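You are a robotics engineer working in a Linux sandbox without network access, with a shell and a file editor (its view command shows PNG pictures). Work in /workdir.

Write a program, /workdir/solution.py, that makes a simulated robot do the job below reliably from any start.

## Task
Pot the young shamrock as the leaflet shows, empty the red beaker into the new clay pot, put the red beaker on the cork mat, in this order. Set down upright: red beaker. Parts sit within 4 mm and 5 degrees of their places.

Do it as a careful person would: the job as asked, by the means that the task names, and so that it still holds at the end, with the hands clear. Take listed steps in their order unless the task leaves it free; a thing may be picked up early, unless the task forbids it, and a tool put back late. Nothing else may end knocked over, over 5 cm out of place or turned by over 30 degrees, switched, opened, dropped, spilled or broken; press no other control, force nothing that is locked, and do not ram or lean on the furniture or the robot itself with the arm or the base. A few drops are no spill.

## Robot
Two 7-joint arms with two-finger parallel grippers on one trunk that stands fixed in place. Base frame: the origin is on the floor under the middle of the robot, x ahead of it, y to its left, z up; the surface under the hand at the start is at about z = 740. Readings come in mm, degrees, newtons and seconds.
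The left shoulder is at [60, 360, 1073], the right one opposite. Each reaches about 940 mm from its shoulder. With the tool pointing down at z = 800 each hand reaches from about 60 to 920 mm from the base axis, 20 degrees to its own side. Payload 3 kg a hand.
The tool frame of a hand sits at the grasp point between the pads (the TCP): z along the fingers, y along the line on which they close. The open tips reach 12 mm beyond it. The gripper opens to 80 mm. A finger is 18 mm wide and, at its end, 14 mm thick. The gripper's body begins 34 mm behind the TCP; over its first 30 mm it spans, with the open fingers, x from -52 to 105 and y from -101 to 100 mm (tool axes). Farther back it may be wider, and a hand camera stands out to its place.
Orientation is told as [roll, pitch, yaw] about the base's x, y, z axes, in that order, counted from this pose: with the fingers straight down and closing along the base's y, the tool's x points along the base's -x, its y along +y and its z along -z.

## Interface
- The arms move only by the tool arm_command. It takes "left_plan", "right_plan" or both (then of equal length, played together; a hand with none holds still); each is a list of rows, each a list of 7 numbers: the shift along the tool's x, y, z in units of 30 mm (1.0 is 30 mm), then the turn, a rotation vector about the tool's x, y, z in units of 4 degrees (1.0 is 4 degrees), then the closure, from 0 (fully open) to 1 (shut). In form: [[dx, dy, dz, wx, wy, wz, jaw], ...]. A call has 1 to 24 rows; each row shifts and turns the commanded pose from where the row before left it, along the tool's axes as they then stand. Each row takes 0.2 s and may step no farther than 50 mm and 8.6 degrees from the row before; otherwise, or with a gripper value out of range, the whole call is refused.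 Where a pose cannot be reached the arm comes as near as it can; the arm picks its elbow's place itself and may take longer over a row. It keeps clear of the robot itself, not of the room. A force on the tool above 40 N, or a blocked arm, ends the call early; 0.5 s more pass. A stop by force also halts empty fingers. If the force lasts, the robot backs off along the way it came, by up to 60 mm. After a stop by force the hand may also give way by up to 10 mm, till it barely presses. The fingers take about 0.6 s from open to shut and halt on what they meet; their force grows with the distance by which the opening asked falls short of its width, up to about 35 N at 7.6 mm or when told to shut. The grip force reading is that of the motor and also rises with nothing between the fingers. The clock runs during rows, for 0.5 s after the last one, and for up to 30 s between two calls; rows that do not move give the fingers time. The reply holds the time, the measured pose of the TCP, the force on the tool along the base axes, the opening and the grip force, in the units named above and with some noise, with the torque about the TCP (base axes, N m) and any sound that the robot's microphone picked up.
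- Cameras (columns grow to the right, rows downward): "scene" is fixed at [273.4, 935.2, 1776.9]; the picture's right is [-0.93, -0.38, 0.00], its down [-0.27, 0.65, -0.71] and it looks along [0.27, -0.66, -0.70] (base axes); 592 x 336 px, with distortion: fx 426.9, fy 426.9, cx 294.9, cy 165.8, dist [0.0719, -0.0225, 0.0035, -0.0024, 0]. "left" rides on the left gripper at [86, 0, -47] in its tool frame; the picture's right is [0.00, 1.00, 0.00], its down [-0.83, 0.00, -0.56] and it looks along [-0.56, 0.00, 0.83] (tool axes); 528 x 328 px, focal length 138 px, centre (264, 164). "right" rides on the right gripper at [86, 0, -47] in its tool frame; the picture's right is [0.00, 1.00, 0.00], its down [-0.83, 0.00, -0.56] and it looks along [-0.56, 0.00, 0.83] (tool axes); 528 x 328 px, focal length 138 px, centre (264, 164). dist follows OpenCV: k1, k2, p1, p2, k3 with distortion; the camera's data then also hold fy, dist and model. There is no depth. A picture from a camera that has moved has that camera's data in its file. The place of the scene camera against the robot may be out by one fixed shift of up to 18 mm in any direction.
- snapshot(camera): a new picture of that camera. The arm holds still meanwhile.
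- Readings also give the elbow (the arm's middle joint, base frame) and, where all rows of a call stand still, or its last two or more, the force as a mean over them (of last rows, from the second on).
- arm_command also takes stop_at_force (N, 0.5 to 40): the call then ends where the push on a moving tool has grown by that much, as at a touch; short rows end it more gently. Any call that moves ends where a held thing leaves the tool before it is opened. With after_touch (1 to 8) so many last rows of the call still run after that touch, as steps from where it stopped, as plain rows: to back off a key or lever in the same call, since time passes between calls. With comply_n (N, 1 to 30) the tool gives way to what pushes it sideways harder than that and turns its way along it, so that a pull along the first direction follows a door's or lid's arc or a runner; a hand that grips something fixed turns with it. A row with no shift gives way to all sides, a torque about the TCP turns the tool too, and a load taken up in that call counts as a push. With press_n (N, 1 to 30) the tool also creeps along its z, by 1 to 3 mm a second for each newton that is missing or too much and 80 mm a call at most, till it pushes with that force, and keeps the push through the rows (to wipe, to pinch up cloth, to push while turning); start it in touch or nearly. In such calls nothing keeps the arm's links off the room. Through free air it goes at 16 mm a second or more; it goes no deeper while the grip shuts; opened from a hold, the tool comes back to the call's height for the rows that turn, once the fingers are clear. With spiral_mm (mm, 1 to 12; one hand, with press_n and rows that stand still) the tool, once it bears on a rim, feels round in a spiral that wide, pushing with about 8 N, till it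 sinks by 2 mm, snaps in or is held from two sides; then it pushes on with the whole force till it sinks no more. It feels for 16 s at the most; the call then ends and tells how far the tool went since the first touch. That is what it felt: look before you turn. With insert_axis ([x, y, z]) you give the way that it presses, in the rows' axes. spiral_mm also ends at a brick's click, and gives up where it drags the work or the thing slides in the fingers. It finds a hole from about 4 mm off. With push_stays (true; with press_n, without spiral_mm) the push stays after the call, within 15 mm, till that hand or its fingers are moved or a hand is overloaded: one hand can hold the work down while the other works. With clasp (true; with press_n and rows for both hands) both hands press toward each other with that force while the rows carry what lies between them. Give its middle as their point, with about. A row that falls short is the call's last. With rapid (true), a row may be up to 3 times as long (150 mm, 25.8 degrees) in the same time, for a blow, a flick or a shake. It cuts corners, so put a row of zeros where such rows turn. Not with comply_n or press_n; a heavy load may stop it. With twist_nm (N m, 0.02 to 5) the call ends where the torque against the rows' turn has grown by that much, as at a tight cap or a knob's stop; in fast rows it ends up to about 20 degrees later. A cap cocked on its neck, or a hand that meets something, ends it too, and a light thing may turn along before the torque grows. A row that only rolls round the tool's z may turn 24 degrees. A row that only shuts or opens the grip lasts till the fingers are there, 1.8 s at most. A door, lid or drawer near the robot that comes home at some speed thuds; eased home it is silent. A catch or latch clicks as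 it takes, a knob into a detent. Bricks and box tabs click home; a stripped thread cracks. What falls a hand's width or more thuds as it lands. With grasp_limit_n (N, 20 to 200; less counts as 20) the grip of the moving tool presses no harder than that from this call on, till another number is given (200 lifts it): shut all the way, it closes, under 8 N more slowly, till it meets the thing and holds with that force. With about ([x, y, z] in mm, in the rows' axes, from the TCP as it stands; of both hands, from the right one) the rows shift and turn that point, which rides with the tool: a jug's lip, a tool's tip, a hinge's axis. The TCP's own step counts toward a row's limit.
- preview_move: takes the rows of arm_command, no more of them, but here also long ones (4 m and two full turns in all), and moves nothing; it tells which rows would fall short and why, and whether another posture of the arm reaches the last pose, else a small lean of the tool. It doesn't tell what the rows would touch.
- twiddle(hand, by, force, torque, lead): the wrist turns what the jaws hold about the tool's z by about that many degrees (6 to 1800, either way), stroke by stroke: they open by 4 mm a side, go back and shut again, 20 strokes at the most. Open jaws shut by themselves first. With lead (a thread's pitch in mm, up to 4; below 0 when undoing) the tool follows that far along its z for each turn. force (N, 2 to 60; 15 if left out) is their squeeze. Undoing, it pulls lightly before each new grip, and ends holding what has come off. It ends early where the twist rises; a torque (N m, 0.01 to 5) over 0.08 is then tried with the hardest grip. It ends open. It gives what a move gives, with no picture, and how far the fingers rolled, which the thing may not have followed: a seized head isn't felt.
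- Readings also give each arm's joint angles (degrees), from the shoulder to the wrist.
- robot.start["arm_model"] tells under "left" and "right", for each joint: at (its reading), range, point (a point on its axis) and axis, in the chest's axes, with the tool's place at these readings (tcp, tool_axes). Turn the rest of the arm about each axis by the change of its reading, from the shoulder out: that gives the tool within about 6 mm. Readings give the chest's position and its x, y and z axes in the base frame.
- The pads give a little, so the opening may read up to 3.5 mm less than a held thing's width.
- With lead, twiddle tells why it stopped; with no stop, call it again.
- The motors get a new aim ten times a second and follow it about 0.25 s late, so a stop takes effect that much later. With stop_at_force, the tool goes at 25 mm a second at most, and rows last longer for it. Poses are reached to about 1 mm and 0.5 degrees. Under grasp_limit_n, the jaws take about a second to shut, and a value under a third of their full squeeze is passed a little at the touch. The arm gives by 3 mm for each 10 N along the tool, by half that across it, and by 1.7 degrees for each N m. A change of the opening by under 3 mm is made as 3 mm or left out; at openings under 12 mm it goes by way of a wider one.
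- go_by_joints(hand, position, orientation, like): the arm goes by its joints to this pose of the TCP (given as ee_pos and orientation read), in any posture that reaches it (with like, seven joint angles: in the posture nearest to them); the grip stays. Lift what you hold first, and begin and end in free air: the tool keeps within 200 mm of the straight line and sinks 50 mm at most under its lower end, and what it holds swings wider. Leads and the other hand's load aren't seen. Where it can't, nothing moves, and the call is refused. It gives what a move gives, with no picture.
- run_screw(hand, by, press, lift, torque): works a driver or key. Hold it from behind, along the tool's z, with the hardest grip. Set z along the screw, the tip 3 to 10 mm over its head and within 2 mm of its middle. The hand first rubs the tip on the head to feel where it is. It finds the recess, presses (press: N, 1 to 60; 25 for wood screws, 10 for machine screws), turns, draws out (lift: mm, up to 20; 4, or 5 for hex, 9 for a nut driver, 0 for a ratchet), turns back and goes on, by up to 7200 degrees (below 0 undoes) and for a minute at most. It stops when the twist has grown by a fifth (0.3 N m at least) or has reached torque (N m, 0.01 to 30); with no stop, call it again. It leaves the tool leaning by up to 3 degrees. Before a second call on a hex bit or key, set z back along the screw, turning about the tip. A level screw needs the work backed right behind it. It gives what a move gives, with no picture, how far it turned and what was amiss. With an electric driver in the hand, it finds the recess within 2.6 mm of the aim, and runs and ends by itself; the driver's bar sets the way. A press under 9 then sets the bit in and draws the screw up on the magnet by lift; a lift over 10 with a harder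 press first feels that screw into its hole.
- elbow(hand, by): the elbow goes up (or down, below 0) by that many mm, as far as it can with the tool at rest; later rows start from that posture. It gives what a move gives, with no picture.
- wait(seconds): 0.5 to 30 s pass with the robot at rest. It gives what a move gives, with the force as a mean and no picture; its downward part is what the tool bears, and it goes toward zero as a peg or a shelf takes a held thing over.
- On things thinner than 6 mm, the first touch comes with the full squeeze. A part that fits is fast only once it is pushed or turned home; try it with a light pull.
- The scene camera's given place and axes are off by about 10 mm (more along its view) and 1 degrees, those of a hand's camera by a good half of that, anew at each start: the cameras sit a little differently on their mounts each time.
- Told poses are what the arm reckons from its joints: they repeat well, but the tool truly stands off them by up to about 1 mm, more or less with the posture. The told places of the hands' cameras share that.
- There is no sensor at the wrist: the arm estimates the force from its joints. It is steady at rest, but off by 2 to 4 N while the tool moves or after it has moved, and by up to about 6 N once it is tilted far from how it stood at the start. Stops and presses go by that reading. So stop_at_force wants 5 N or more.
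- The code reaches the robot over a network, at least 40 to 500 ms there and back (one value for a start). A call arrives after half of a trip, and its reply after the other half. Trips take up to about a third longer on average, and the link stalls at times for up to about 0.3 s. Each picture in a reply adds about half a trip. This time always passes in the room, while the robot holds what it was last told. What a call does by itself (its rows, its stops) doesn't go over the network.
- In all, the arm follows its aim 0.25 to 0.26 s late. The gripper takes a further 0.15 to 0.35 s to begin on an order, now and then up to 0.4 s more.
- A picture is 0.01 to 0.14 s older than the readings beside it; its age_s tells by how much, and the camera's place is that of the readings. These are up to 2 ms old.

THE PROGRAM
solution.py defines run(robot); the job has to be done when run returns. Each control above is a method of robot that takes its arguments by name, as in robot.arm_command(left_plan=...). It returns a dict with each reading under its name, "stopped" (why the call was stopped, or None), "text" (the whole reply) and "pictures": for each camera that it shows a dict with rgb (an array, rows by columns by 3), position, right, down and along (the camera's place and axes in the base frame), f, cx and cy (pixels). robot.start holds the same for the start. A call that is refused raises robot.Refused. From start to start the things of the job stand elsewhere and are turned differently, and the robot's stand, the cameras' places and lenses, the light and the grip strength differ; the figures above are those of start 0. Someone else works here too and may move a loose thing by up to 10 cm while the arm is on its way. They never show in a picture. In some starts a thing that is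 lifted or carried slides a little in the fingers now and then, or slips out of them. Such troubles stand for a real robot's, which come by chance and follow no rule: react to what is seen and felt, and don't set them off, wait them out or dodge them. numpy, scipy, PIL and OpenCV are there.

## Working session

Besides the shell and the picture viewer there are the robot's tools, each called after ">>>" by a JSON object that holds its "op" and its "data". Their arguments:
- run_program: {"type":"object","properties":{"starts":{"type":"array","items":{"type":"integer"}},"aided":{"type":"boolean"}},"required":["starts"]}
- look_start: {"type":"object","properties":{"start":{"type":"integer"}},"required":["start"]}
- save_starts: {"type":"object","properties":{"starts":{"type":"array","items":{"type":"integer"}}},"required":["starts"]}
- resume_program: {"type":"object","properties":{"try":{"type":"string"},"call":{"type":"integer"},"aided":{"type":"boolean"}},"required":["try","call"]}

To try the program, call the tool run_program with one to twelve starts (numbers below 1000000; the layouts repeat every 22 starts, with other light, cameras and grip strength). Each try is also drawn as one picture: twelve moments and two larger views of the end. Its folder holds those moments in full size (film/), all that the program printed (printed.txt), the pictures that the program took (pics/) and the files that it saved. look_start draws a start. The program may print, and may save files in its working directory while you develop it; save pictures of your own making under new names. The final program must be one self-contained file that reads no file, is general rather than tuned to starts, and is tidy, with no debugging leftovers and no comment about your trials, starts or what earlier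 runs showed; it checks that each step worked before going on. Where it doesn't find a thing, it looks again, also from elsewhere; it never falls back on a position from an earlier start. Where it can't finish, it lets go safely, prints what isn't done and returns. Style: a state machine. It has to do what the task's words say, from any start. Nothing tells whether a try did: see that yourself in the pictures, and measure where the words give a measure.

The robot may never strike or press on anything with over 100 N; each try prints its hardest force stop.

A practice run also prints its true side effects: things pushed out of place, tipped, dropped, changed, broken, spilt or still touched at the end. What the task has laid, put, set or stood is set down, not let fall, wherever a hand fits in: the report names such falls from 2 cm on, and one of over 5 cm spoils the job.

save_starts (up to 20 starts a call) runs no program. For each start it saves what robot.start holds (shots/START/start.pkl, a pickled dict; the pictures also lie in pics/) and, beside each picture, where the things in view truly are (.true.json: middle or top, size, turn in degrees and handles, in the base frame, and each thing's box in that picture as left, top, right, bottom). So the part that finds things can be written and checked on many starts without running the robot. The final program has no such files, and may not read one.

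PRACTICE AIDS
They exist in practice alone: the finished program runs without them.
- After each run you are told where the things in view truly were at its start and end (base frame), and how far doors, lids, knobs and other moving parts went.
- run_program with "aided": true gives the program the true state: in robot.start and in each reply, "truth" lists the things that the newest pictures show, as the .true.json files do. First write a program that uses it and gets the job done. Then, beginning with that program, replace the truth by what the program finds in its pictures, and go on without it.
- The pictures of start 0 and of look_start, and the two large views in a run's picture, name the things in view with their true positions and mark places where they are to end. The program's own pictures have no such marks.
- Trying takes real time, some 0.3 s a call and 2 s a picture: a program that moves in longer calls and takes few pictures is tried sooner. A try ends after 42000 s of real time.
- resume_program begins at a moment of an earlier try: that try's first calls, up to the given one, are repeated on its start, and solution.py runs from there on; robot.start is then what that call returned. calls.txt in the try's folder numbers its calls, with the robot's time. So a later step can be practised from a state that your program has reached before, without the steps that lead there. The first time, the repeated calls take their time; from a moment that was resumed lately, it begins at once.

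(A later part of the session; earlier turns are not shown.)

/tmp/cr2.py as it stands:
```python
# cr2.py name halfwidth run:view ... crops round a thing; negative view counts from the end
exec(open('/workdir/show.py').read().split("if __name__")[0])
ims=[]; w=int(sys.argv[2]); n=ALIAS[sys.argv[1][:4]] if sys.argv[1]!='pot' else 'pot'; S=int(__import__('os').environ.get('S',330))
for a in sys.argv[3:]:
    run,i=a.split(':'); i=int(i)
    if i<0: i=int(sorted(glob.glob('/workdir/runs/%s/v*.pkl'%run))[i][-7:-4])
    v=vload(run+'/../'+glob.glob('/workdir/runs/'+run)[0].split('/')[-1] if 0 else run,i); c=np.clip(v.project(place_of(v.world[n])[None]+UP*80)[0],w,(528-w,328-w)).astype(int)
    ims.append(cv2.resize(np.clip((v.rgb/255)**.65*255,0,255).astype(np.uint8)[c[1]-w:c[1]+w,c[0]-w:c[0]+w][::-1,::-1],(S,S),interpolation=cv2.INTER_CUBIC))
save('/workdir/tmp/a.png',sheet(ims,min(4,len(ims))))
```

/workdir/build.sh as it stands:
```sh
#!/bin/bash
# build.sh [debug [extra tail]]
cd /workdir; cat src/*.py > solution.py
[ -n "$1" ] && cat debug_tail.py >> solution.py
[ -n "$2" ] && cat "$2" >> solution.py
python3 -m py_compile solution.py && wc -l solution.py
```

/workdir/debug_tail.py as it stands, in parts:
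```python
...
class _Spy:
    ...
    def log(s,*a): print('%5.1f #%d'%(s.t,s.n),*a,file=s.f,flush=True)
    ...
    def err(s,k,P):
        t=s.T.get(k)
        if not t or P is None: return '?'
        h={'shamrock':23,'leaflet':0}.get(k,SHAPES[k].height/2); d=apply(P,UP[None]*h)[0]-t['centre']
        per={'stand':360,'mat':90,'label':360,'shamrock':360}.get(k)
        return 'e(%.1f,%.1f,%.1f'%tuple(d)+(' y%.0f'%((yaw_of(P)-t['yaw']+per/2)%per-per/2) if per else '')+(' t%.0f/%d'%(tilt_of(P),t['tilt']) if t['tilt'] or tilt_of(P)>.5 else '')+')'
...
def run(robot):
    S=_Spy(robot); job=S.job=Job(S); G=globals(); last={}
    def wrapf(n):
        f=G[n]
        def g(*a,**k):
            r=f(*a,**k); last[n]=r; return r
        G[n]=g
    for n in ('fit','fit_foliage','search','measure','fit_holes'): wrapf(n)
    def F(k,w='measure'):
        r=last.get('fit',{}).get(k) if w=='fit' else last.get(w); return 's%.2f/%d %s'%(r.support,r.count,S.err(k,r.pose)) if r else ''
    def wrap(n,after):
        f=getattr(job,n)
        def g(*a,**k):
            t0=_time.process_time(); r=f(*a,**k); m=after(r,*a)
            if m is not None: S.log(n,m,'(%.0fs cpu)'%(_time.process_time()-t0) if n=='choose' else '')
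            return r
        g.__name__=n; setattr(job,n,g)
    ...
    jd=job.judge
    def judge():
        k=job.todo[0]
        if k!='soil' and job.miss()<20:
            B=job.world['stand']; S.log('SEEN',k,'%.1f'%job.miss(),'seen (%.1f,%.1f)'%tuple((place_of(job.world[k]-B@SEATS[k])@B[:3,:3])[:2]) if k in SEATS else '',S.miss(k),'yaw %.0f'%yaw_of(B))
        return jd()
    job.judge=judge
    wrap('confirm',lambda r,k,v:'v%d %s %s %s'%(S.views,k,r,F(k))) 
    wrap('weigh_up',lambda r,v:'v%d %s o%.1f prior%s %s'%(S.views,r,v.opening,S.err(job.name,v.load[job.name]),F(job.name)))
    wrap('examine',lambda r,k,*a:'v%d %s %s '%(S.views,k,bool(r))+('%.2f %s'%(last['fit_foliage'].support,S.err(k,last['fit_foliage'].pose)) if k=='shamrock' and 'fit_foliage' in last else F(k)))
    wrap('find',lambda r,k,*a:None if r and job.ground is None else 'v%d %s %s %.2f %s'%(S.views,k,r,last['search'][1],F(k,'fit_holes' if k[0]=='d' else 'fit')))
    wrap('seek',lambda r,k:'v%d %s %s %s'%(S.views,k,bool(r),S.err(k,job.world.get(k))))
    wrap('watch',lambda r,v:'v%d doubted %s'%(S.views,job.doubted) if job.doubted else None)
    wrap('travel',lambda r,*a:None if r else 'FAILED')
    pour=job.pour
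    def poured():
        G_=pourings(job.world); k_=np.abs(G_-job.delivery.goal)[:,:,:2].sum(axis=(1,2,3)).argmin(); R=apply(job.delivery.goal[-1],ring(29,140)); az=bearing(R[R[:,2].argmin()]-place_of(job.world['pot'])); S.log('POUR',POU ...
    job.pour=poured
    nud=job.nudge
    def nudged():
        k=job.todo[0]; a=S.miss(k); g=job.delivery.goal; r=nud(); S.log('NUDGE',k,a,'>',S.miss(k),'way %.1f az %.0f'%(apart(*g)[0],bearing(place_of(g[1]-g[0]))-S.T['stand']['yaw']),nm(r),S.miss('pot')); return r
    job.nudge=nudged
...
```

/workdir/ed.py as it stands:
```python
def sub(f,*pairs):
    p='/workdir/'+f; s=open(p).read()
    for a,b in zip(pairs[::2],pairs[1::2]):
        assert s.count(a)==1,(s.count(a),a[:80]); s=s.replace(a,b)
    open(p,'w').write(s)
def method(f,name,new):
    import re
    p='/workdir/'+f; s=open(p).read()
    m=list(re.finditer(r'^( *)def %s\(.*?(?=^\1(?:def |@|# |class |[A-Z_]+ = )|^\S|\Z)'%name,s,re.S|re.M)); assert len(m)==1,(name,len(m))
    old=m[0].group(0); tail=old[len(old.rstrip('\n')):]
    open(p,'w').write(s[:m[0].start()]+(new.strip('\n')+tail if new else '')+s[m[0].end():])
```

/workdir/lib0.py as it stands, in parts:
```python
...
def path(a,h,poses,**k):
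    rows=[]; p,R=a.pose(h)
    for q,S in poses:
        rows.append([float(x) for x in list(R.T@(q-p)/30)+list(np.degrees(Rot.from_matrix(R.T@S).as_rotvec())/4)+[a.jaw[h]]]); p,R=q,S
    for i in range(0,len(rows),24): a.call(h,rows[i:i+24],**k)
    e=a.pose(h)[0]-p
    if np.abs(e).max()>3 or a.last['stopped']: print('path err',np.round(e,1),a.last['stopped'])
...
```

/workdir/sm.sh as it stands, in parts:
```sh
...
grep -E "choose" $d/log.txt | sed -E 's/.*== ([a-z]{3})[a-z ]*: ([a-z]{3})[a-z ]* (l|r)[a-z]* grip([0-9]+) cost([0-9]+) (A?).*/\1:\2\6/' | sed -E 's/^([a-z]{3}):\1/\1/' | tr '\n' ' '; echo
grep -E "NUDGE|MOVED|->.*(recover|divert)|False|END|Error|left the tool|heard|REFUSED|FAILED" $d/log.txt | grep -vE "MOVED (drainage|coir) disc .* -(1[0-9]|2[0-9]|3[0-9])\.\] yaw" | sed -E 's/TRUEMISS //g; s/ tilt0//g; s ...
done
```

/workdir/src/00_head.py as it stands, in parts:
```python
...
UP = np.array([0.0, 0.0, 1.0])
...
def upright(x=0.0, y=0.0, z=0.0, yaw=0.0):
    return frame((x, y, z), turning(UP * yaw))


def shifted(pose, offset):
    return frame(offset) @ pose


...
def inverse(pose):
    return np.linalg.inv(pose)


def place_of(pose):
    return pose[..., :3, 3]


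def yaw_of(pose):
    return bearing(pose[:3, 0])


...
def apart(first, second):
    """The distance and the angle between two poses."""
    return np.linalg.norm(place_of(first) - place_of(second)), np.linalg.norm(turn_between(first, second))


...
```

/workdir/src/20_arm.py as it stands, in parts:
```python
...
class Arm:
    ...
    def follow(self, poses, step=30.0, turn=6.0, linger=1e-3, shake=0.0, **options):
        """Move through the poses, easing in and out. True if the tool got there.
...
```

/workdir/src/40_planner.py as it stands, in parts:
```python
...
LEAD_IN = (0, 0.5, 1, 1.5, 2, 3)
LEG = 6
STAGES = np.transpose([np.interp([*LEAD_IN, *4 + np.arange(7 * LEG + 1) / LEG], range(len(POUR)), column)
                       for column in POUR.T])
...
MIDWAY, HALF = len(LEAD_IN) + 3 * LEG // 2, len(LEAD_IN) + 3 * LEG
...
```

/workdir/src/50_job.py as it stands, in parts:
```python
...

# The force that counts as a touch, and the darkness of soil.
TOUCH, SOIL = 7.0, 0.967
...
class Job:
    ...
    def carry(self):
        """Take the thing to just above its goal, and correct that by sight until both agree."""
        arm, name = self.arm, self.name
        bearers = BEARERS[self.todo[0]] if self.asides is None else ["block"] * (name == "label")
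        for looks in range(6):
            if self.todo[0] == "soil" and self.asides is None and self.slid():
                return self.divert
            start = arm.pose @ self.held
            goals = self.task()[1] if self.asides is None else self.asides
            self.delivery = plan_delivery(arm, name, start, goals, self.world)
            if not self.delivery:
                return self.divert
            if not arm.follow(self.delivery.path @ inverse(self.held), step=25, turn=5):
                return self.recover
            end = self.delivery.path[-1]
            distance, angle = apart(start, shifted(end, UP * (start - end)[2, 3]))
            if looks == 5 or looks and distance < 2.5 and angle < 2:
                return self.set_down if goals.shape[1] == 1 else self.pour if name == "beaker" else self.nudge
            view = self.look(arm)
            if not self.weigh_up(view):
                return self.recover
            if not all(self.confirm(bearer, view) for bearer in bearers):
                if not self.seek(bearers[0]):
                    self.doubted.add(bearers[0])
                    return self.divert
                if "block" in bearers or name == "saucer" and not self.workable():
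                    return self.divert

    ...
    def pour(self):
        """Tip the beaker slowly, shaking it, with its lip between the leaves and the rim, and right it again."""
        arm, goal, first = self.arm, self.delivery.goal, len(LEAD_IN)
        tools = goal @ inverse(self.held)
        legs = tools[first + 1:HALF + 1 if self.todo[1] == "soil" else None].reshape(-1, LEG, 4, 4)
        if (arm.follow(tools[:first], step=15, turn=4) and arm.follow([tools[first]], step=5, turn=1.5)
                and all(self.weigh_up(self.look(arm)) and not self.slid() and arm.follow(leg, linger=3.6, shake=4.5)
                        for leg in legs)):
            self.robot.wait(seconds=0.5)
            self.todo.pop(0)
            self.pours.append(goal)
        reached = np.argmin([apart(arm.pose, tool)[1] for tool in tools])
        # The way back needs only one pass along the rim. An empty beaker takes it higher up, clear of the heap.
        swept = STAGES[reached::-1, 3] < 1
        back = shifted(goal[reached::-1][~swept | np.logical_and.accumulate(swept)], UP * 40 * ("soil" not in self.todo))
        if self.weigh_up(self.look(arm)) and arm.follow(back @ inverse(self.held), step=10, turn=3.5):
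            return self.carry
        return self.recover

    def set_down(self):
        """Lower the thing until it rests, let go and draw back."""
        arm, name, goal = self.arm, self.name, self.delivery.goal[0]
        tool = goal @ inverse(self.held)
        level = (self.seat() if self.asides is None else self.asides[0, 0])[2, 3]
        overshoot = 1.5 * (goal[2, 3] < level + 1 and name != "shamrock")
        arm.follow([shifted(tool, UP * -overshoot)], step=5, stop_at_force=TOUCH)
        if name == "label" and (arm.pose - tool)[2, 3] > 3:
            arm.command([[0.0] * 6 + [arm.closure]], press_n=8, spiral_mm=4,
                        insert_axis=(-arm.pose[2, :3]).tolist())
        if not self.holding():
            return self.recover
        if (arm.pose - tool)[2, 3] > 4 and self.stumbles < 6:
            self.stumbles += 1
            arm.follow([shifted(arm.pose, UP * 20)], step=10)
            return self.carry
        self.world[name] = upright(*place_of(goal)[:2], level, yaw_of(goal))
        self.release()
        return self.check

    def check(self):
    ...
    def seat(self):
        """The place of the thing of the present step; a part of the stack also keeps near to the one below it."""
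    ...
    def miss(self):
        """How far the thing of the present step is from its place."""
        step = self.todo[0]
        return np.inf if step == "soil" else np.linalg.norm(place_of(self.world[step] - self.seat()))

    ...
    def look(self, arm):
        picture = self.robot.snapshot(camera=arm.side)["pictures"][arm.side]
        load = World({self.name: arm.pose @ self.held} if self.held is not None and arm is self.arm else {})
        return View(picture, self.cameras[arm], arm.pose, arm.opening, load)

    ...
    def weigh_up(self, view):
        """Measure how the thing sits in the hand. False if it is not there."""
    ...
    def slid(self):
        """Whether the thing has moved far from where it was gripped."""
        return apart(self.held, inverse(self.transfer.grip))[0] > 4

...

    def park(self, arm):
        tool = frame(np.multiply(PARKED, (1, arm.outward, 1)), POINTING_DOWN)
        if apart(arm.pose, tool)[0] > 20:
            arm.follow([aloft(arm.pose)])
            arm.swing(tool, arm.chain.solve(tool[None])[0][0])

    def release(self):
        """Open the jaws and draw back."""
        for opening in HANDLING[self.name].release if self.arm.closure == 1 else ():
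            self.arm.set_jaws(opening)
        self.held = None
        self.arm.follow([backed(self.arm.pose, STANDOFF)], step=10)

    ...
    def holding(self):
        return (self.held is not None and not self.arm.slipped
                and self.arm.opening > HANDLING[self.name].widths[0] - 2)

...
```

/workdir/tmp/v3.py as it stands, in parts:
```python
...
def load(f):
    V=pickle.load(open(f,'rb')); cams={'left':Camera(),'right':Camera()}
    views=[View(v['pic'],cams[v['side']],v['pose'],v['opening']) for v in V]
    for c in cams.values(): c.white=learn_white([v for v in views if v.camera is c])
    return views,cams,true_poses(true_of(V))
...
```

```bash
cd /workdir; grep -E "weigh|confirm" runs/110_start321/log.txt | cut -c1-120; grep PECK runs/110_start321/log.txt | cut -d' ' -f4- | sed 's/TRUEMISS//; s/\.0,/,/g' | cut -c1-130
```

```text
348.3 #5 confirm v1 label True s1.00/94 e(0.1,-0.5,-0.3 y0) 
350.0 #7 confirm v2 label True s0.97/113 e(0.0,-0.2,-0.3 y0) 
351.7 #9 confirm v3 label True s0.91/136 e(0.2,-0.4,-0.3 y0) 
356.0 #13 weigh_up v4 True o55.2 priore(0.5,-0.3,0.2 y0) s0.91/121 e(0.8,-0.4,-0.5 y0 t1/0) 
358.5 #15 weigh_up v5 True o55.2 priore(0.6,0.0,-0.7 y0 t0/1) s0.93/121 e(0.7,0.0,-1.4 y0 t2/1) 
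358.5 #15 confirm v5 stand True s1.00/168 e(0.6,0.4,0.1 y0) 
595.6 #164 weigh_up v6 True o55.2 priore(0.1,-0.0,-1.8 y0 t0/1) s0.93/120 e(0.5,0.0,-0.7 y0 t0/1) 
-0.8 -1.2 | -0.8 -0.5 | -0.3 -1.4 12.7 True [1.1, -0.4, 1.5] 4 [805, -172, 750.0]  (0.1,-1.6) z761 tilt4 4.8s
0.0 0.6 | -0.3 1.2 | -0.1 0.7 12.5 True [1.4, 1.1, 0.3] 4 [805, -172, 750.0]  (0.2,-0.6) z761 tilt4 3.3s
1.6 -0.6 | 1.2 -0.3 | 1.2 -0.1 12.5 True [0.5, 0.8, 1.0] 4 [805, -172, 750.0]  (1.2,-0.8) z761 tilt4 3.1s
0.0 -0.6 | -0.0 -0.5 | 0.6 -0.5 12.5 True [2.1, 0.4, 1.0] 5 [805, -172, 750.0]  (1,-1.8) z761 tilt5 3.1s
0.8 -0.6 | 0.4 -0.6 | 0.5 0.1 12.5 True [1.8, 0.5, 2.1] 4 [805, -172, 750.0]  (0.2,-0.6) z761 tilt4 2.9s
-2.4 1.8 | -2.0 1.3 | -1.1 2.5 9.2 False [1.7, -2.4, 5.4] 5 [805, -172, 750.0]  (-1.4,1.7) z757 tilt5 3.5s
0.0 1.8 | 0.8 2.2 | -0.1 2.4 8.5 False [3.6, 1.4, 1.5] 4 [805, -172, 750.0]  (0.5,1.4) z757 tilt4 3.5s
2.4 1.8 | 1.6 1.4 | 1.1 2.6 9.4 True [0, 2.9, 1.8] 4 [805, -172, 750.0]  (1.7,2.2) z758 tilt4 3.9s
-2.4 -0.0 | -2.5 0.6 | -2.2 0.4 12.4 True [1.5, -0.2, 0.6] 4 [805, -172, 750.0]  (-1.8,-0.3) z761 tilt4 3.4s
0.8 -1.8 | 0.5 -1.6 | 0.7 -1.8 12.6 True [0.8, 0.1, 1.1] 4 [805, -172, 750.0]  (0.9,-2.8) z761 tilt4 3.3s
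-1.6 -0.6 | -0.9 -0.4 | -1.5 0.0 12.6 True [0.5, -0.2, 0.3] 4 [805, -172, 750.0]  (-0.8,-0.5) z761 tilt4 3.4s
0.8 1.2 | 0.2 1.7 | 0.4 1.7 7.4 False [2.6, 2.1, 1.5] 3 [805, -172, 750.0]  (0.5,1.4) z756 tilt3 3.5s
-0.8 -0.6 | -1.2 -0.2 | -0.5 0.1 7.9 False [3.8, 0.6, 1.7] 1 [805, -172, 750.0]  (-0.6,0.5) z756 tilt1 3.5s
0.0 -0.0 | 0.1 0.1 | 0.1 0.4 7.7 False [0.9, 0.1, 2.1] 0 [805, -172, 750.0]  (0.5,1.4) z756 tilt0 3.4s
-2.4 -1.8 | -2.2 -1.6 | -1.7 -1.0 9.5 False [2.2, -1.2, 4.1] 1 [805, -172, 750.0]  (-1.8,-0.3) z758 tilt1 3.6s
-0.8 1.8 | -0.2 1.7 | -0.4 2.4 12.3 True [0.6, 0.3, 0.9] 1 [805, -172, 750.0]  (-0.1,3.5) z761 tilt1 3.4s
0.0 -1.2 | 0.1 -0.9 | -0.0 -0.6 7.7 False [0.6, 0.4, 0.9] 1 [805, -172, 750.0]  (0.4,0.4) z756 tilt1 3.6s
-1.6 -1.8 | -2.0 -2.3 | -1.3 -1.1 9.3 False [2, 0.4, 2.8] 1 [805, -172, 750.0]  (-0.8,-0.5) z758 tilt1 3.3s
2.4 1.2 | 2.4 1.5 | 2.5 1.8 12.3 True [0.4, 0.1, 1.1] 1 [805, -172, 750.0]  (2.8,3.0) z761 tilt1 3.5s
1.6 -1.8 | 1.3 -1.9 | 1.0 -1.2 9.2 False [2.4, 2.7, 3.3] 1 [805, -172, 750.0]  (1.2,-0.8) z758 tilt1 3.6s
-0.8 -0.0 | -0.9 -0.5 | -1.3 0.4 9.3 False [-1, -0.6, 1.8] 1 [805, -172, 750.0]  (-1.4,1.7) z758 tilt1 3.6s
-0.8 1.2 | -1.4 1.6 | -0.8 0.7 9.3 False [0.6, 0.2, 1.8] 0 [805, -172, 750.0]  (-0.5,1.5) z758 tilt0 3.2s
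2.4 0.6 | 3.0 1.4 | 1.5 0.9 9.6 False [0.8, 2.3, 3.5] 1 [805, -172, 750.0]  (1.5,1.2) z758 tilt1 3.5s
0.8 -1.2 | 0.8 -0.6 | 1.3 -1.3 9.8 False [3.8, 1, 2.0] 1 [805, -172, 750.0]  (1.2,-0.8) z758 tilt1 3.5s
0.8 -0.0 | 1.1 0.0 | 0.3 0.2 7.7 False [0.6, 0.1, 1.4] 1 [805, -172, 750.0]  (0.5,1.4) z756 tilt1 3.5s
0.0 -1.8 | 0.0 -2.2 | -0.1 -0.9 7.8 False [0.8, 0.8, 1.6] 1 [805, -172, 750.0]  (0.4,0.4) z756 tilt1 3.3s
2.4 -0.6 | 1.8 0.0 | 1.3 -0.9 9.7 False [1.7, 2.7, 4.5] 1 [805, -172, 750.0]  (1.4,0.2) z758 tilt1 3.5s
-2.4 -1.2 | -3.5 -1.1 | -0.8 -1.1 8.8 False [1.6, -2.6, 3.9] 1 [805, -172, 750.0]  (-0.8,-0.5) z757 tilt1 3.5s
-1.6 0.6 | -1.8 1.0 | -1.4 0.5 9.2 False [1, -0.6, 4.1] 0 [805, -172, 750.0]  (-1.4,1.7) z758 tilt0 3.5s
1.6 0.6 | 2.0 0.3 | 0.8 0.7 8.8 False [-0.4, 0.6, 2.3] 0 [805, -172, 750.0]  (0.5,1.4) z757 tilt0 3.5s
-0.8 -1.8 | -0.9 -1.3 | -0.5 -0.9 8.7 False [3.7, 0.9, 1.6] 1 [805, -172, 750.0]  (-0.8,-0.5) z757 tilt1 3.5s
-2.4 0.6 | -2.4 0.2 | -1.7 0.3 9.4 True [1.1, 0, 1.4] 1 [805, -172, 750.0]  (-1.6,0.7) z758 tilt1 3.9s
2.4 -1.8 | 3.1 -1.1 | 1.6 -1.1 9.9 False [4.3, 2.3, 3.8] 1 [805, -172, 750.0]  (1.2,-0.8) z758 tilt1 3.5s
1.6 1.2 | 1.0 0.7 | 1.7 1.4 10.0 True [1.3, 1.5, 1.6] 1 [805, -172, 750.0]  (1.7,2.2) z758 tilt1 3.7s
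2.4 -1.2 | 2.3 -0.6 | 2.0 -0.7 10.3 True [1.6, 0.5, 1.6] 0 [805, -172, 750.0]  (2.3,0.1) z759 tilt0 3.7s
0.0 1.2 | 0.2 1.0 | 0.0 1.1 7.7 False [1.9, 0.1, 1.7] 1 [805, -172, 750.0]  (0.5,1.4) z756 tilt1 3.5s
2.4 -0.0 | 1.8 0.1 | 1.7 0.5 10.0 False [0.7, 3.3, 4.8] 1 [805, -172, 750.0]  (2.5,1.0) z758 tilt1 3.6s
0.8 1.8 | 0.8 1.8 | 0.4 1.2 8.2 False [-0.2, 0.4, 2.7] 1 [805, -172, 750.0]  (0.5,1.4) z757 tilt1 3.5s
-2.4 -0.6 | -2.1 -0.2 | -1.4 0.4 9.4 True [1.6, -1.1, 2.8] 1 [805, -172, 750.0]  (-1.6,0.7) z758 tilt1 3.8s
-1.6 1.2 | -1.9 1.2 | -1.4 1.6 9.2 True [1.7, 0, 1.3] 1 [805, -172, 750.0]  (-1.4,1.7) z758 tilt1 3.9s
-1.6 -0.0 | -2.1 -1.1 | -1.0 0.8 9.0 False [1.6, -0.1, 2.6] 1 [805, -172, 750.0]  (-0.6,0.5) z757 tilt1 3.1s
1.6 -1.2 | 1.1 -1.2 | 1.2 -1.2 12.3 True [1.1, 0.9, 1.3] 1 [805, -172, 750.0]  (2.2,-0.9) z761 tilt1 3.6s
-2.4 1.2 | -2.3 0.9 | -1.4 1.7 9.5 False [1.3, -0.5, 3.2] 1 [805, -172, 750.0]  (-1.4,1.7) z758 tilt1 3.3s
-1.6 -1.2 | -1.8 -1.1 | -1.7 -0.7 11.8 True [1.5, 0.2, -0.1] 1 [805, -172, 750.0]  (-1.8,-0.3) z761 tilt1 3.5s
0.8 0.6 | 0.9 0.9 | 0.6 0.5 8.7 False [0.7, 0.4, 1.2] 1 [805, -172, 750.0]  (0.5,1.4) z757 tilt1 3.5s
1.6 1.8 | 1.9 2.3 | 0.9 1.1 8.7 False [0, 1.5, 3.4] 1 [805, -172, 750.0]  (0.5,1.4) z757 tilt1 3.3s
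-0.8 0.6 | -0.9 0.3 | -0.9 0.9 8.5 False [0.8, -0.1, 2.3] 1 [805, -172, 750.0]  (-0.5,1.5) z757 tilt1 3.5s
-1.6 1.8 | -1.2 2.5 | -1.2 1.3 8.7 False [1.7, 0.6, 2.2] 1 [805, -172, 750.0]  (-0.5,1.5) z757 tilt1 3.3s
1.6 -0.0 | 1.7 0.8 | 0.5 -0.2 8.0 False [2.5, 2.5, -1.0] 1 [805, -172, 750.0]  (0.4,0.4) z757 tilt1 3.5s
```

```bash
cd /workdir; python3 - <<'E'
import sys; sys.path.insert(0,'/workdir')
from ed import *
method('src/50_job.py','set_down','''
    def set_down(self):
        """Lower the thing until it rests, let go and draw back."""
        arm, name, goal = self.arm, self.name, self.delivery.goal[0]
        level = (self.seat() if self.asides is None else self.asides[0, 0])[2, 3]
        overshoot = 1.5 * (goal[2, 3] < level + 1 and name != "shamrock")
        tool = goal @ inverse(self.held)
        aim = self.feel_for_slot(tool) if name == "label" else tool
        if aim is not None:
            arm.follow([shifted(aim, UP * -overshoot)], step=5, stop_at_force=TOUCH)
        if not self.holding():
            return self.recover
        if (arm.pose - tool)[2, 3] > 4 and self.stumbles < 6:
            self.stumbles += 1
            arm.follow([shifted(arm.pose, UP * 20)], step=10)
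            return self.carry
        self.world[name] = upright(*place_of(goal)[:2], level, yaw_of(goal))
        self.release()
        return self.check
''')
sub('src/50_job.py','''    def park(self, arm):''','''    def feel_for_slot(self, tool):
        """Dab the label's stem round its slot. The tool's goal, moved over to where the stem went in; or None."""
        arm = self.arm
        for dab in DABS:
            aim = shifted(tool, self.delivery.goal[0, :3, :2] @ dab)
            arm.follow([shifted(aim, UP * 18)], step=5)
            arm.follow([shifted(aim, UP * 8)], step=1.5, stop_at_force=TOUCH - 1)
            if not self.holding() or (arm.pose - tool)[2, 3] < 11:
                return shifted(tool, place_of(arm.pose - tool) * (1, 1, 0))
            arm.follow([shifted(arm.pose, UP * 5)], step=5)
        return None

    def park(self, arm):''','''# The force that counts as a touch''','''# Where the label's stem feels for its slot, along and across it.
DABS = ((0, 0), (0, 1.8), (0, -1.8), (0, 3.6), (0, -3.6), (2.5, 0), (-2.5, 0))

# The force that counts as a touch''',
'''        back = shifted(goal[reached::-1][~swept | np.logical_and.accumulate(swept)], UP * 40 * ("soil" not in self.todo))
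        if self.weigh_up(self.look(arm)) and arm.follow(back @ inverse(self.held), step=10, turn=3.5):''',
'''        back = goal[reached::-1][~swept | np.logical_and.accumulate(swept)]
        back = shifted(back, UP * 40 * ("soil" not in self.todo))
        if self.weigh_up(self.look(arm)) and arm.follow(back @ inverse(self.held), step=10, turn=3.5):''')
sub('debug_tail.py',"""    for n in ('fit','fit_foliage','search','measure','fit_holes'): wrapf(n)""","""    for n in ('fit','fit_foliage','search','measure','fit_holes','fit_brim'): wrapf(n)""",
"""S.err(job.name,v.load[job.name]),F(job.name)))""","""S.err(job.name,v.load[job.name]),F(job.name,'fit_brim' if job.name=='beaker' else 'measure')))""",
"""    wrap('travel',""","""    ffs=job.feel_for_slot
    def feel(tool):
        n=S.n; r=ffs(tool); S.log('DABS',(S.n-n+1)//3,None if r is None else np.round(place_of(r-tool)@job.delivery.goal[0,:3,:3],1)[:2],'tilt',S.T['label']['tilt']); return r
    job.feel_for_slot=feel
    wrap('travel',""")
E
cat > /tmp/x_l.py <<'E'
def HOOK(job,S):
    sd=job.set_down; cnt=[0]; rng=np.random.default_rng(2)
    def set_down():
        if job.name!='label' or cnt[0]>=12: return sd()
        cnt[0]+=1; arm=job.arm; goal=job.delivery.goal[0]; e=rng.normal(0,1.5,2); tool=shifted(goal@inverse(job.held),goal[:3,:2]@e)
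        aim=job.feel_for_slot(tool)
        if aim is not None: arm.follow([shifted(aim, UP * -1.5)], step=5, stop_at_force=TOUCH)
        S.log('TRY',e.round(1),'z %.1f'%(arm.pose-tool)[2,3],S.miss('label'),S.T['stand']['centre'])
        arm.follow([shifted(arm.pose, UP * 20)], step=10)
        return job.carry
    job.set_down=set_down
E
python3 mkresume.py 109_start321 58 label > /tmp/t.py; cat /tmp/x_l.py >> /tmp/t.py; ./build.sh debug /tmp/t.py
```

```text
1861 solution.py
```

>>> {"op": "resume_program", "data": {"try": "109_start321", "call": 194, "aided": true}}

```text
start 321: the program ran to its end; ended at 748 s after 244 calls; force stops 0; side effects: none; picture: runs/111_start321/film.png
truly, at the start (base frame, mm): wooden pot stand middle [805.0, -172.0, 750.0], turned -81.0 degrees; yellow name label middle [606.0, -288.0, 769.0], turned -100.0 degrees; glazed saucer middle [623.0, 104.0, 753.0], turned -31.0 degrees; new clay pot middle [827.0, 35.0, 783.0], turned -6.0 degrees; drainage disc middle [653.0, 277.0, 746.0], turned 17.0 degrees; coir disc middle [869.0, 288.0, 747.0], turned 35.0 degrees; young shamrock middle [762.0, -368.0, 763.0], turned -156.0 degrees; red beaker middle [850.0, -505.0, 810.0], turned 160.0 degrees; cork mat top [710.0, -528.0, 745.0], turned -115.0 degrees; fifth young leaf tuft middle [739.0, -353.0, 834.0], turned to 0.0 degrees (shut -45.0, open 60.0); first young leaf tuft middle [739.0, -386.0, 830.0], turned to 0.0 degrees (shut -45.0, open 60.0); little label block middle [606.0, -288.0, 750.0], turned -100.0 degrees; fourth young leaf tuft middle [768.0, -342.0, 836.0], turned to 0.0 degrees (shut -45.0, open 60.0); second young leaf tuft middle [773.0, -393.0, 834.0], turned to 0.0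 degrees (shut -45.0, open 60.0); third young leaf tuft middle [787.0, -364.0, 838.0], turned to 0.0 degrees (shut -45.0, open 60.0); cork mat middle [710.0, -528.0, 743.0], turned -115.0 degrees
truly, at the end (base frame, mm): wooden pot stand middle [805.0, -173.0, 750.0], turned -80.0 degrees; yellow name label middle [719.0, -189.0, 769.0], turned -80.0 degrees; glazed saucer middle [820.0, -171.0, 759.0], turned -38.0 degrees; new clay pot middle [821.0, -171.0, 795.0], turned -27.0 degrees; young shamrock middle [822.0, -172.0, 807.0], turned -147.0 degrees; red beaker middle [710.0, -530.0, 816.0], turned 134.0 degrees; cork mat top [710.0, -528.0, 745.0], turned -115.0 degrees
truly, parts that move: fifth young leaf tuft turns from -45 (shut) to 60 (open) degrees: 0 at the start, -0.5 to 0 on the way, -0.4 at the end; first young leaf tuft turns from -45 (shut) to 60 (open) degrees: 0 at the start, -0.7 to 0 on the way, -0.3 at the end; fourth young leaf tuft turns from -45 (shut) to 60 (open) degrees: 0 at the start, 0 to 0.1 on the way, 0.1 at the end; second young leaf tuft turns from -45 (shut) to 60 (open) degrees: 0 at the start, -0.6 to 0 on the way, -0.4 at the end; third young leaf tuft turns from -45 (shut) to 60 (open) degrees: 0 at the start, -0.7 to 0 on the way, -0.7 at the end
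```

```bash
cd /workdir; grep -E "DABS|TRY" runs/111_start321/log.txt | sed 's/TRUEMISS//' | cut -c1-110; grep -A60 "choose == soil" runs/111_start321/log.txt | grep -vE "confirm" | cut -c1-150
```

```text
364.5 #18 DABS 1 [-0.3  0.5] tilt 1
365.9 #19 TRY [ 0.3 -0.8] z -0.8  (0.4,0.4) z747 tilt3 [805.0, -172.0, 750.0]
389.6 #36 DABS 4 [0.1 3.7] tilt 1
391.0 #37 TRY [-0.6 -3.7] z -0.9  (-0.6,0.5) z747 tilt1 [805.0, -172.0, 750.0]
409.3 #49 DABS 3 [-1.2 -1. ] tilt 0
410.6 #50 TRY [2.7 1.7] z 9.7  (2.3,0.1) z757 tilt1 [805.0, -172.0, 750.0]
419.4 #56 DABS 1 [0.3 0.3] tilt 1
420.7 #57 TRY [-0.5  1.2] z -1.3  (1.5,1.2) z747 tilt0 [805.0, -172.0, 750.0]
434.2 #66 DABS 2 [0.1 1.6] tilt 0
435.6 #67 TRY [ 0.4 -0.8] z -0.9  (1.4,0.2) z747 tilt0 [805.0, -172.0, 750.0]
445.0 #73 DABS 1 [0.1 0.4] tilt 1
446.4 #74 TRY [ 1.5 -0.5] z -0.7  (-0.2,0.2) z747 tilt3 [805.0, -173.0, 750.0]
461.5 #85 DABS 2 [0.  1.7] tilt 2
462.9 #86 TRY [-0.5 -1.2] z -1.6  (78.5,-129.4) z747 tilt1 [805.0, -173.0, 750.0]
470.9 #92 DABS 1 [-0.3 -0.2] tilt 2
472.2 #93 TRY [ 0.7 -0.1] z -1.5  (79.3,-130.6) z747 tilt2 [805.0, -173.0, 750.0]
480.2 #99 DABS 1 [0.  0.1] tilt 1
481.6 #100 TRY [ 0.8 -0.9] z -1.3  (79.3,-130.6) z747 tilt2 [805.0, -173.0, 750.0]
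489.6 #106 DABS 1 [0.1 0.4] tilt 2
491.0 #107 TRY [ 0.2 -1.3] z -1.1  (78.3,-130.4) z747 tilt2 [805.0, -173.0, 750.0]
499.0 #113 DABS 1 [0.3 0.1] tilt 2
500.3 #114 TRY [1.3 0.3] z -1.3  (80.7,-128.8) z747 tilt2 [805.0, -173.0, 750.0]
508.3 #120 DABS 1 [ 0.1 -0.5] tilt 2
509.7 #121 TRY [0.5 0.6] z -1.3  (79.7,-128.6) z747 tilt2 [805.0, -173.0, 750.0]
517.7 #127 DABS 1 [-0.3  0.3] tilt 2
548.7 #150 DABS 1 [0.1 0.5] tilt 0
560.1 #158 choose == soil: beaker right grip0 cost8  (4s cpu)
586.5 #178 weigh_up v35 True o52.5 priore(0.3,-0.2,-0.7) s1.00/11 e(0.3,-0.2,-0.7) 
586.5 #178 grasp open 52.5 -> carry intool [ 0.5  0.2 -0.3] 
594.6 #180 weigh_up v36 True o52.5 priore(-0.1,0.3,-0.1) s1.00/11 e(-0.1,0.3,-0.1) 
599.9 #181 POUR (50, -60, 65) az -91 plant-rel 51 e(0.3,0.1,-0.8) e(0.2,-0.3,0.1) TRUEMISS (0.6,-0.9) z784 tilt0
608.5 #184 weigh_up v37 True o52.5 priore(-0.6,-0.5,0.7 t100/100) s0.99/11 e(-0.6,-0.5,0.7 t100/100) 
614.0 #186 weigh_up v38 True o52.5 priore(-0.3,-0.0,0.6 t115/115) s0.85/11 e(-0.3,-0.0,0.6 t115/115) 
619.4 #188 weigh_up v39 True o52.5 priore(0.5,-0.6,0.9 t118/118) s0.86/11 e(0.5,-0.6,0.9 t118/118) 
625.9 #191 weigh_up v40 True o52.5 priore(0.7,0.8,1.2 t120/120) s0.87/11 e(0.7,0.8,1.2 t120/120) 
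634.9 #193 POURED TRUEMISS (0.6,-0.9) z784 tilt0 TRUEMISS (-1.2,0.5) z771 tilt0 TRUEMISS (0.8,0.1) z752 tilt0
639.3 #195 weigh_up v41 True o52.5 priore(0.1,-0.2,-0.2) s1.00/11 e(0.1,-0.2,-0.2) 
641.4 #196 POUR (200, 60, 30) az 61 plant-rel 203 e(0.3,0.1,-0.8) e(0.1,0.6,-0.0) TRUEMISS (0.6,-0.9) z784 tilt0
650.0 #199 weigh_up v42 True o52.5 priore(-0.2,1.7,0.5 t100/100) s1.00/11 e(-0.2,1.7,0.5 t100/100) 
655.5 #201 weigh_up v43 True o52.5 priore(0.2,0.5,0.4 t115/115) s0.99/11 e(0.2,0.5,0.4 t115/115) 
661.0 #203 weigh_up v44 True o52.5 priore(0.2,0.7,0.1 t117/117) s0.91/11 e(0.2,0.7,0.1 t117/117) 
666.4 #205 weigh_up v45 True o52.5 priore(0.5,1.0,0.6 t120/120) s0.99/11 e(0.5,1.0,0.6 t120/120) 
672.1 #207 weigh_up v46 True o52.5 priore(-0.1,1.1,0.1 t122/122) s0.99/11 e(-0.1,1.1,0.1 t122/122) 
677.5 #209 weigh_up v47 True o52.5 priore(0.0,1.0,0.6 t125/125) s0.99/11 e(0.0,1.0,0.6 t125/125) 
683.1 #211 weigh_up v48 True o52.5 priore(0.2,0.2,0.6 t128/127) s0.93/11 e(0.2,0.2,0.6 t128/127) 
689.6 #214 weigh_up v49 True o52.5 priore(-0.1,1.0,0.3 t140/140) s0.93/11 e(-0.1,1.0,0.3 t140/140) 
702.9 #217 POURED TRUEMISS (2.0,0.9) z784 tilt0 TRUEMISS (-1.2,0.5) z771 tilt0 TRUEMISS (0.8,0.1) z752 tilt0
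709.8 #220 weigh_up v50 True o52.5 priore(-0.3,0.6,-0.1) s1.00/11 e(-0.3,0.6,-0.1) 
718.5 #226 REL beak g0 o52.5 t0 1.1 0.9 1.1 > 1.1 0.9 1.1
718.5 #226 set_down -> check goal z745 TRUEMISS (1.8,0.8) z746 tilt0 
726.2 #231 examine v51 beaker True s0.76/88 e(1.0,-0.9,-1.1) 
726.2 #231 SEEN beaker 2.3  TRUEMISS (1.8,0.8) z746 tilt0 yaw -80
748.4 #244 END todo [] [] sauc (0.6,-0.9) z746 tilt0 pot (0.8,0.1) z752 tilt0 drai (-0.0,1.3) z759 tilt0 coir (-0.2,0.3) z771 tilt0 sham (2.0,0.9) z78
```

```bash
cd /workdir; sed -n '/#74 TRY/,/#86 TRY/p' runs/111_start321/log.txt | cut -c1-170; S=400 python3 /tmp/cr2.py pot 55 111_start321:-1 2>&1 | tail -1; python3 - <<'E'
import pickle,cv2,numpy as np
im=[]
for v in (37,39,40,46,48,49):
    d=pickle.load(open('/workdir/runs/111_start321/v%03d.pkl'%v,'rb')); a=d['rgb'][...,::-1].copy(); cv2.putText(a,'%d'%v,(5,320),0,0.6,(0,255,255),2); im.append(a)
cv2.imwrite('/workdir/tmp/b.png',np.vstack([np.hstack(im[i:i+3]) for i in (0,3)]))
E
```

```text
446.4 #74 TRY [ 1.5 -0.5] z -0.7 TRUEMISS (-0.2,0.2) z747 tilt3 [805.0, -173.0, 750.0]
449.1 #77 weigh_up v12 True o55.2 priore(0.1,0.4,-2.0 y-0 t0/4) s0.93/111 e(1.7,0.6,-2.2 y-0 t3/4) 
449.1 #77 confirm v12 stand True s1.00/160 e(0.4,-0.2,0.1 y-0) 
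449.1 #77 carry -> divert 
451.7 #79 weigh_up v13 True o55.2 priore(1.6,0.1,-1.3 y0 t0/1) s0.98/110 e(2.1,-0.0,-1.7 y0 t2/1) 
451.7 #79 confirm v13 block True s1.00/100 e(0.3,-0.4,0.5) 
456.8 #82    STOP arm_command stopped in row 7 (right hand): the force on the tool changed by as much as was asked; the 
461.5 #85 DABS 2 [0.  1.7] tilt 2
462.9 #86 TRY [-0.5 -1.2] z -1.6 TRUEMISS (78.5,-129.4) z747 tilt1 [805.0, -173.0, 750.0]
```

View /workdir/tmp/b.png

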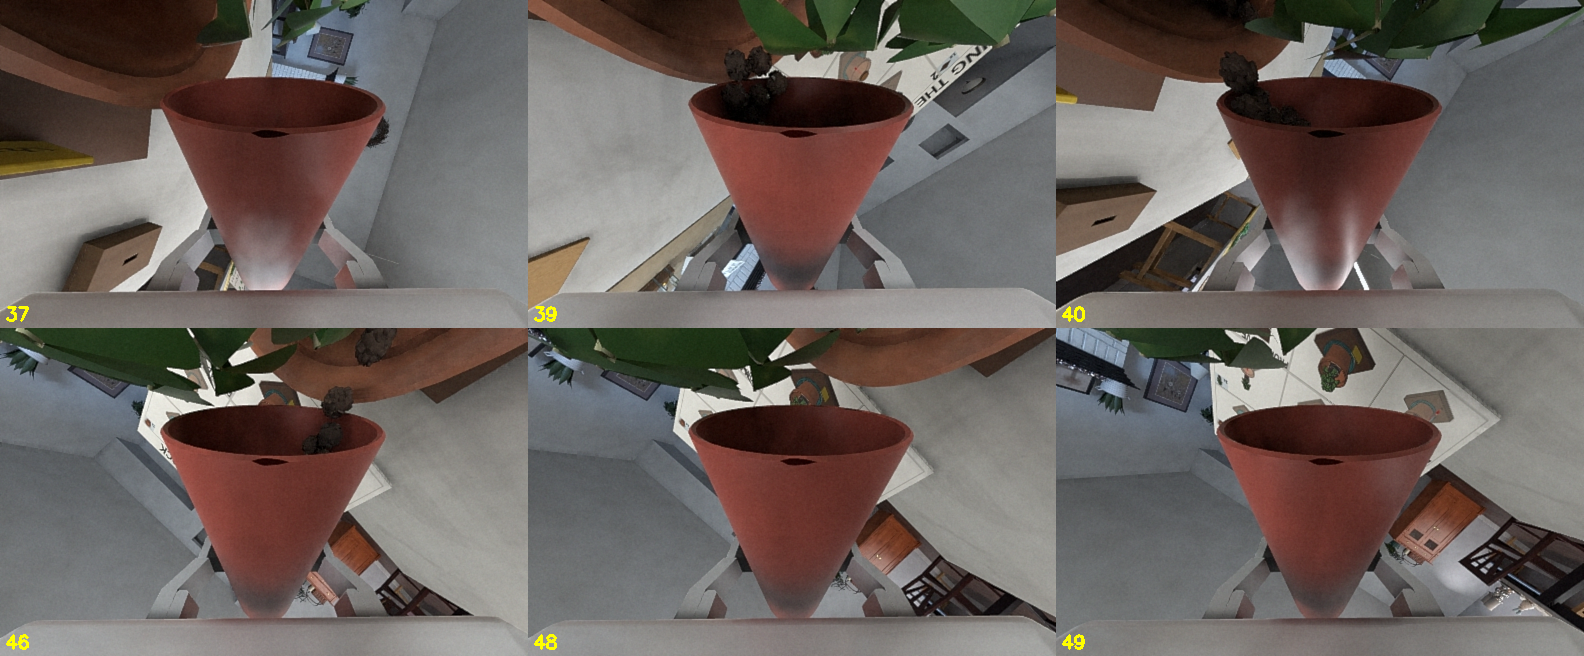

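```bash
cd /workdir; python3 - <<'E'
import sys; sys.path.insert(0,'/workdir')
from ed import *
method('src/50_job.py','pour','''
    def pour(self):
        """Tip the beaker slowly, shaking it, with its lip between the leaves and the rim, and right it again."""
        arm, tools, first = self.arm, self.delivery.goal @ inverse(self.held), len(LEAD_IN)
        legs = tools[first + 1:HALF + 1 if self.todo[1] == "soil" else None].reshape(-1, LEG, 4, 4)
        if (arm.follow(tools[:first], step=15, turn=4) and arm.follow([tools[first]], step=5, turn=1.5)
                and all(self.weigh_up(self.look(arm)) and not self.slid() and arm.follow(leg, linger=3.6, shake=4.5)
                        for leg in legs)):
            self.robot.wait(seconds=1.0)
            self.todo.pop(0)
            self.pours.append(self.delivery.goal)
        reached = np.argmin([apart(arm.pose, tool)[1] for tool in tools])
        # The way back needs only one pass along the rim. An empty beaker takes it higher up, clear of the heap.
        swept = STAGES[reached::-1, 3] < 1
        back = tools[reached::-1][~swept | np.logical_and.accumulate(swept)]
        rise = 0 if self.todo[0] == "soil" else 40
        if arm.follow(shifted(back, UP * rise), step=10, turn=3.5) and self.weigh_up(self.look(arm)):
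            return self.carry
        return self.recover
''')
E
./build.sh debug
```

```text
1832 solution.py
```

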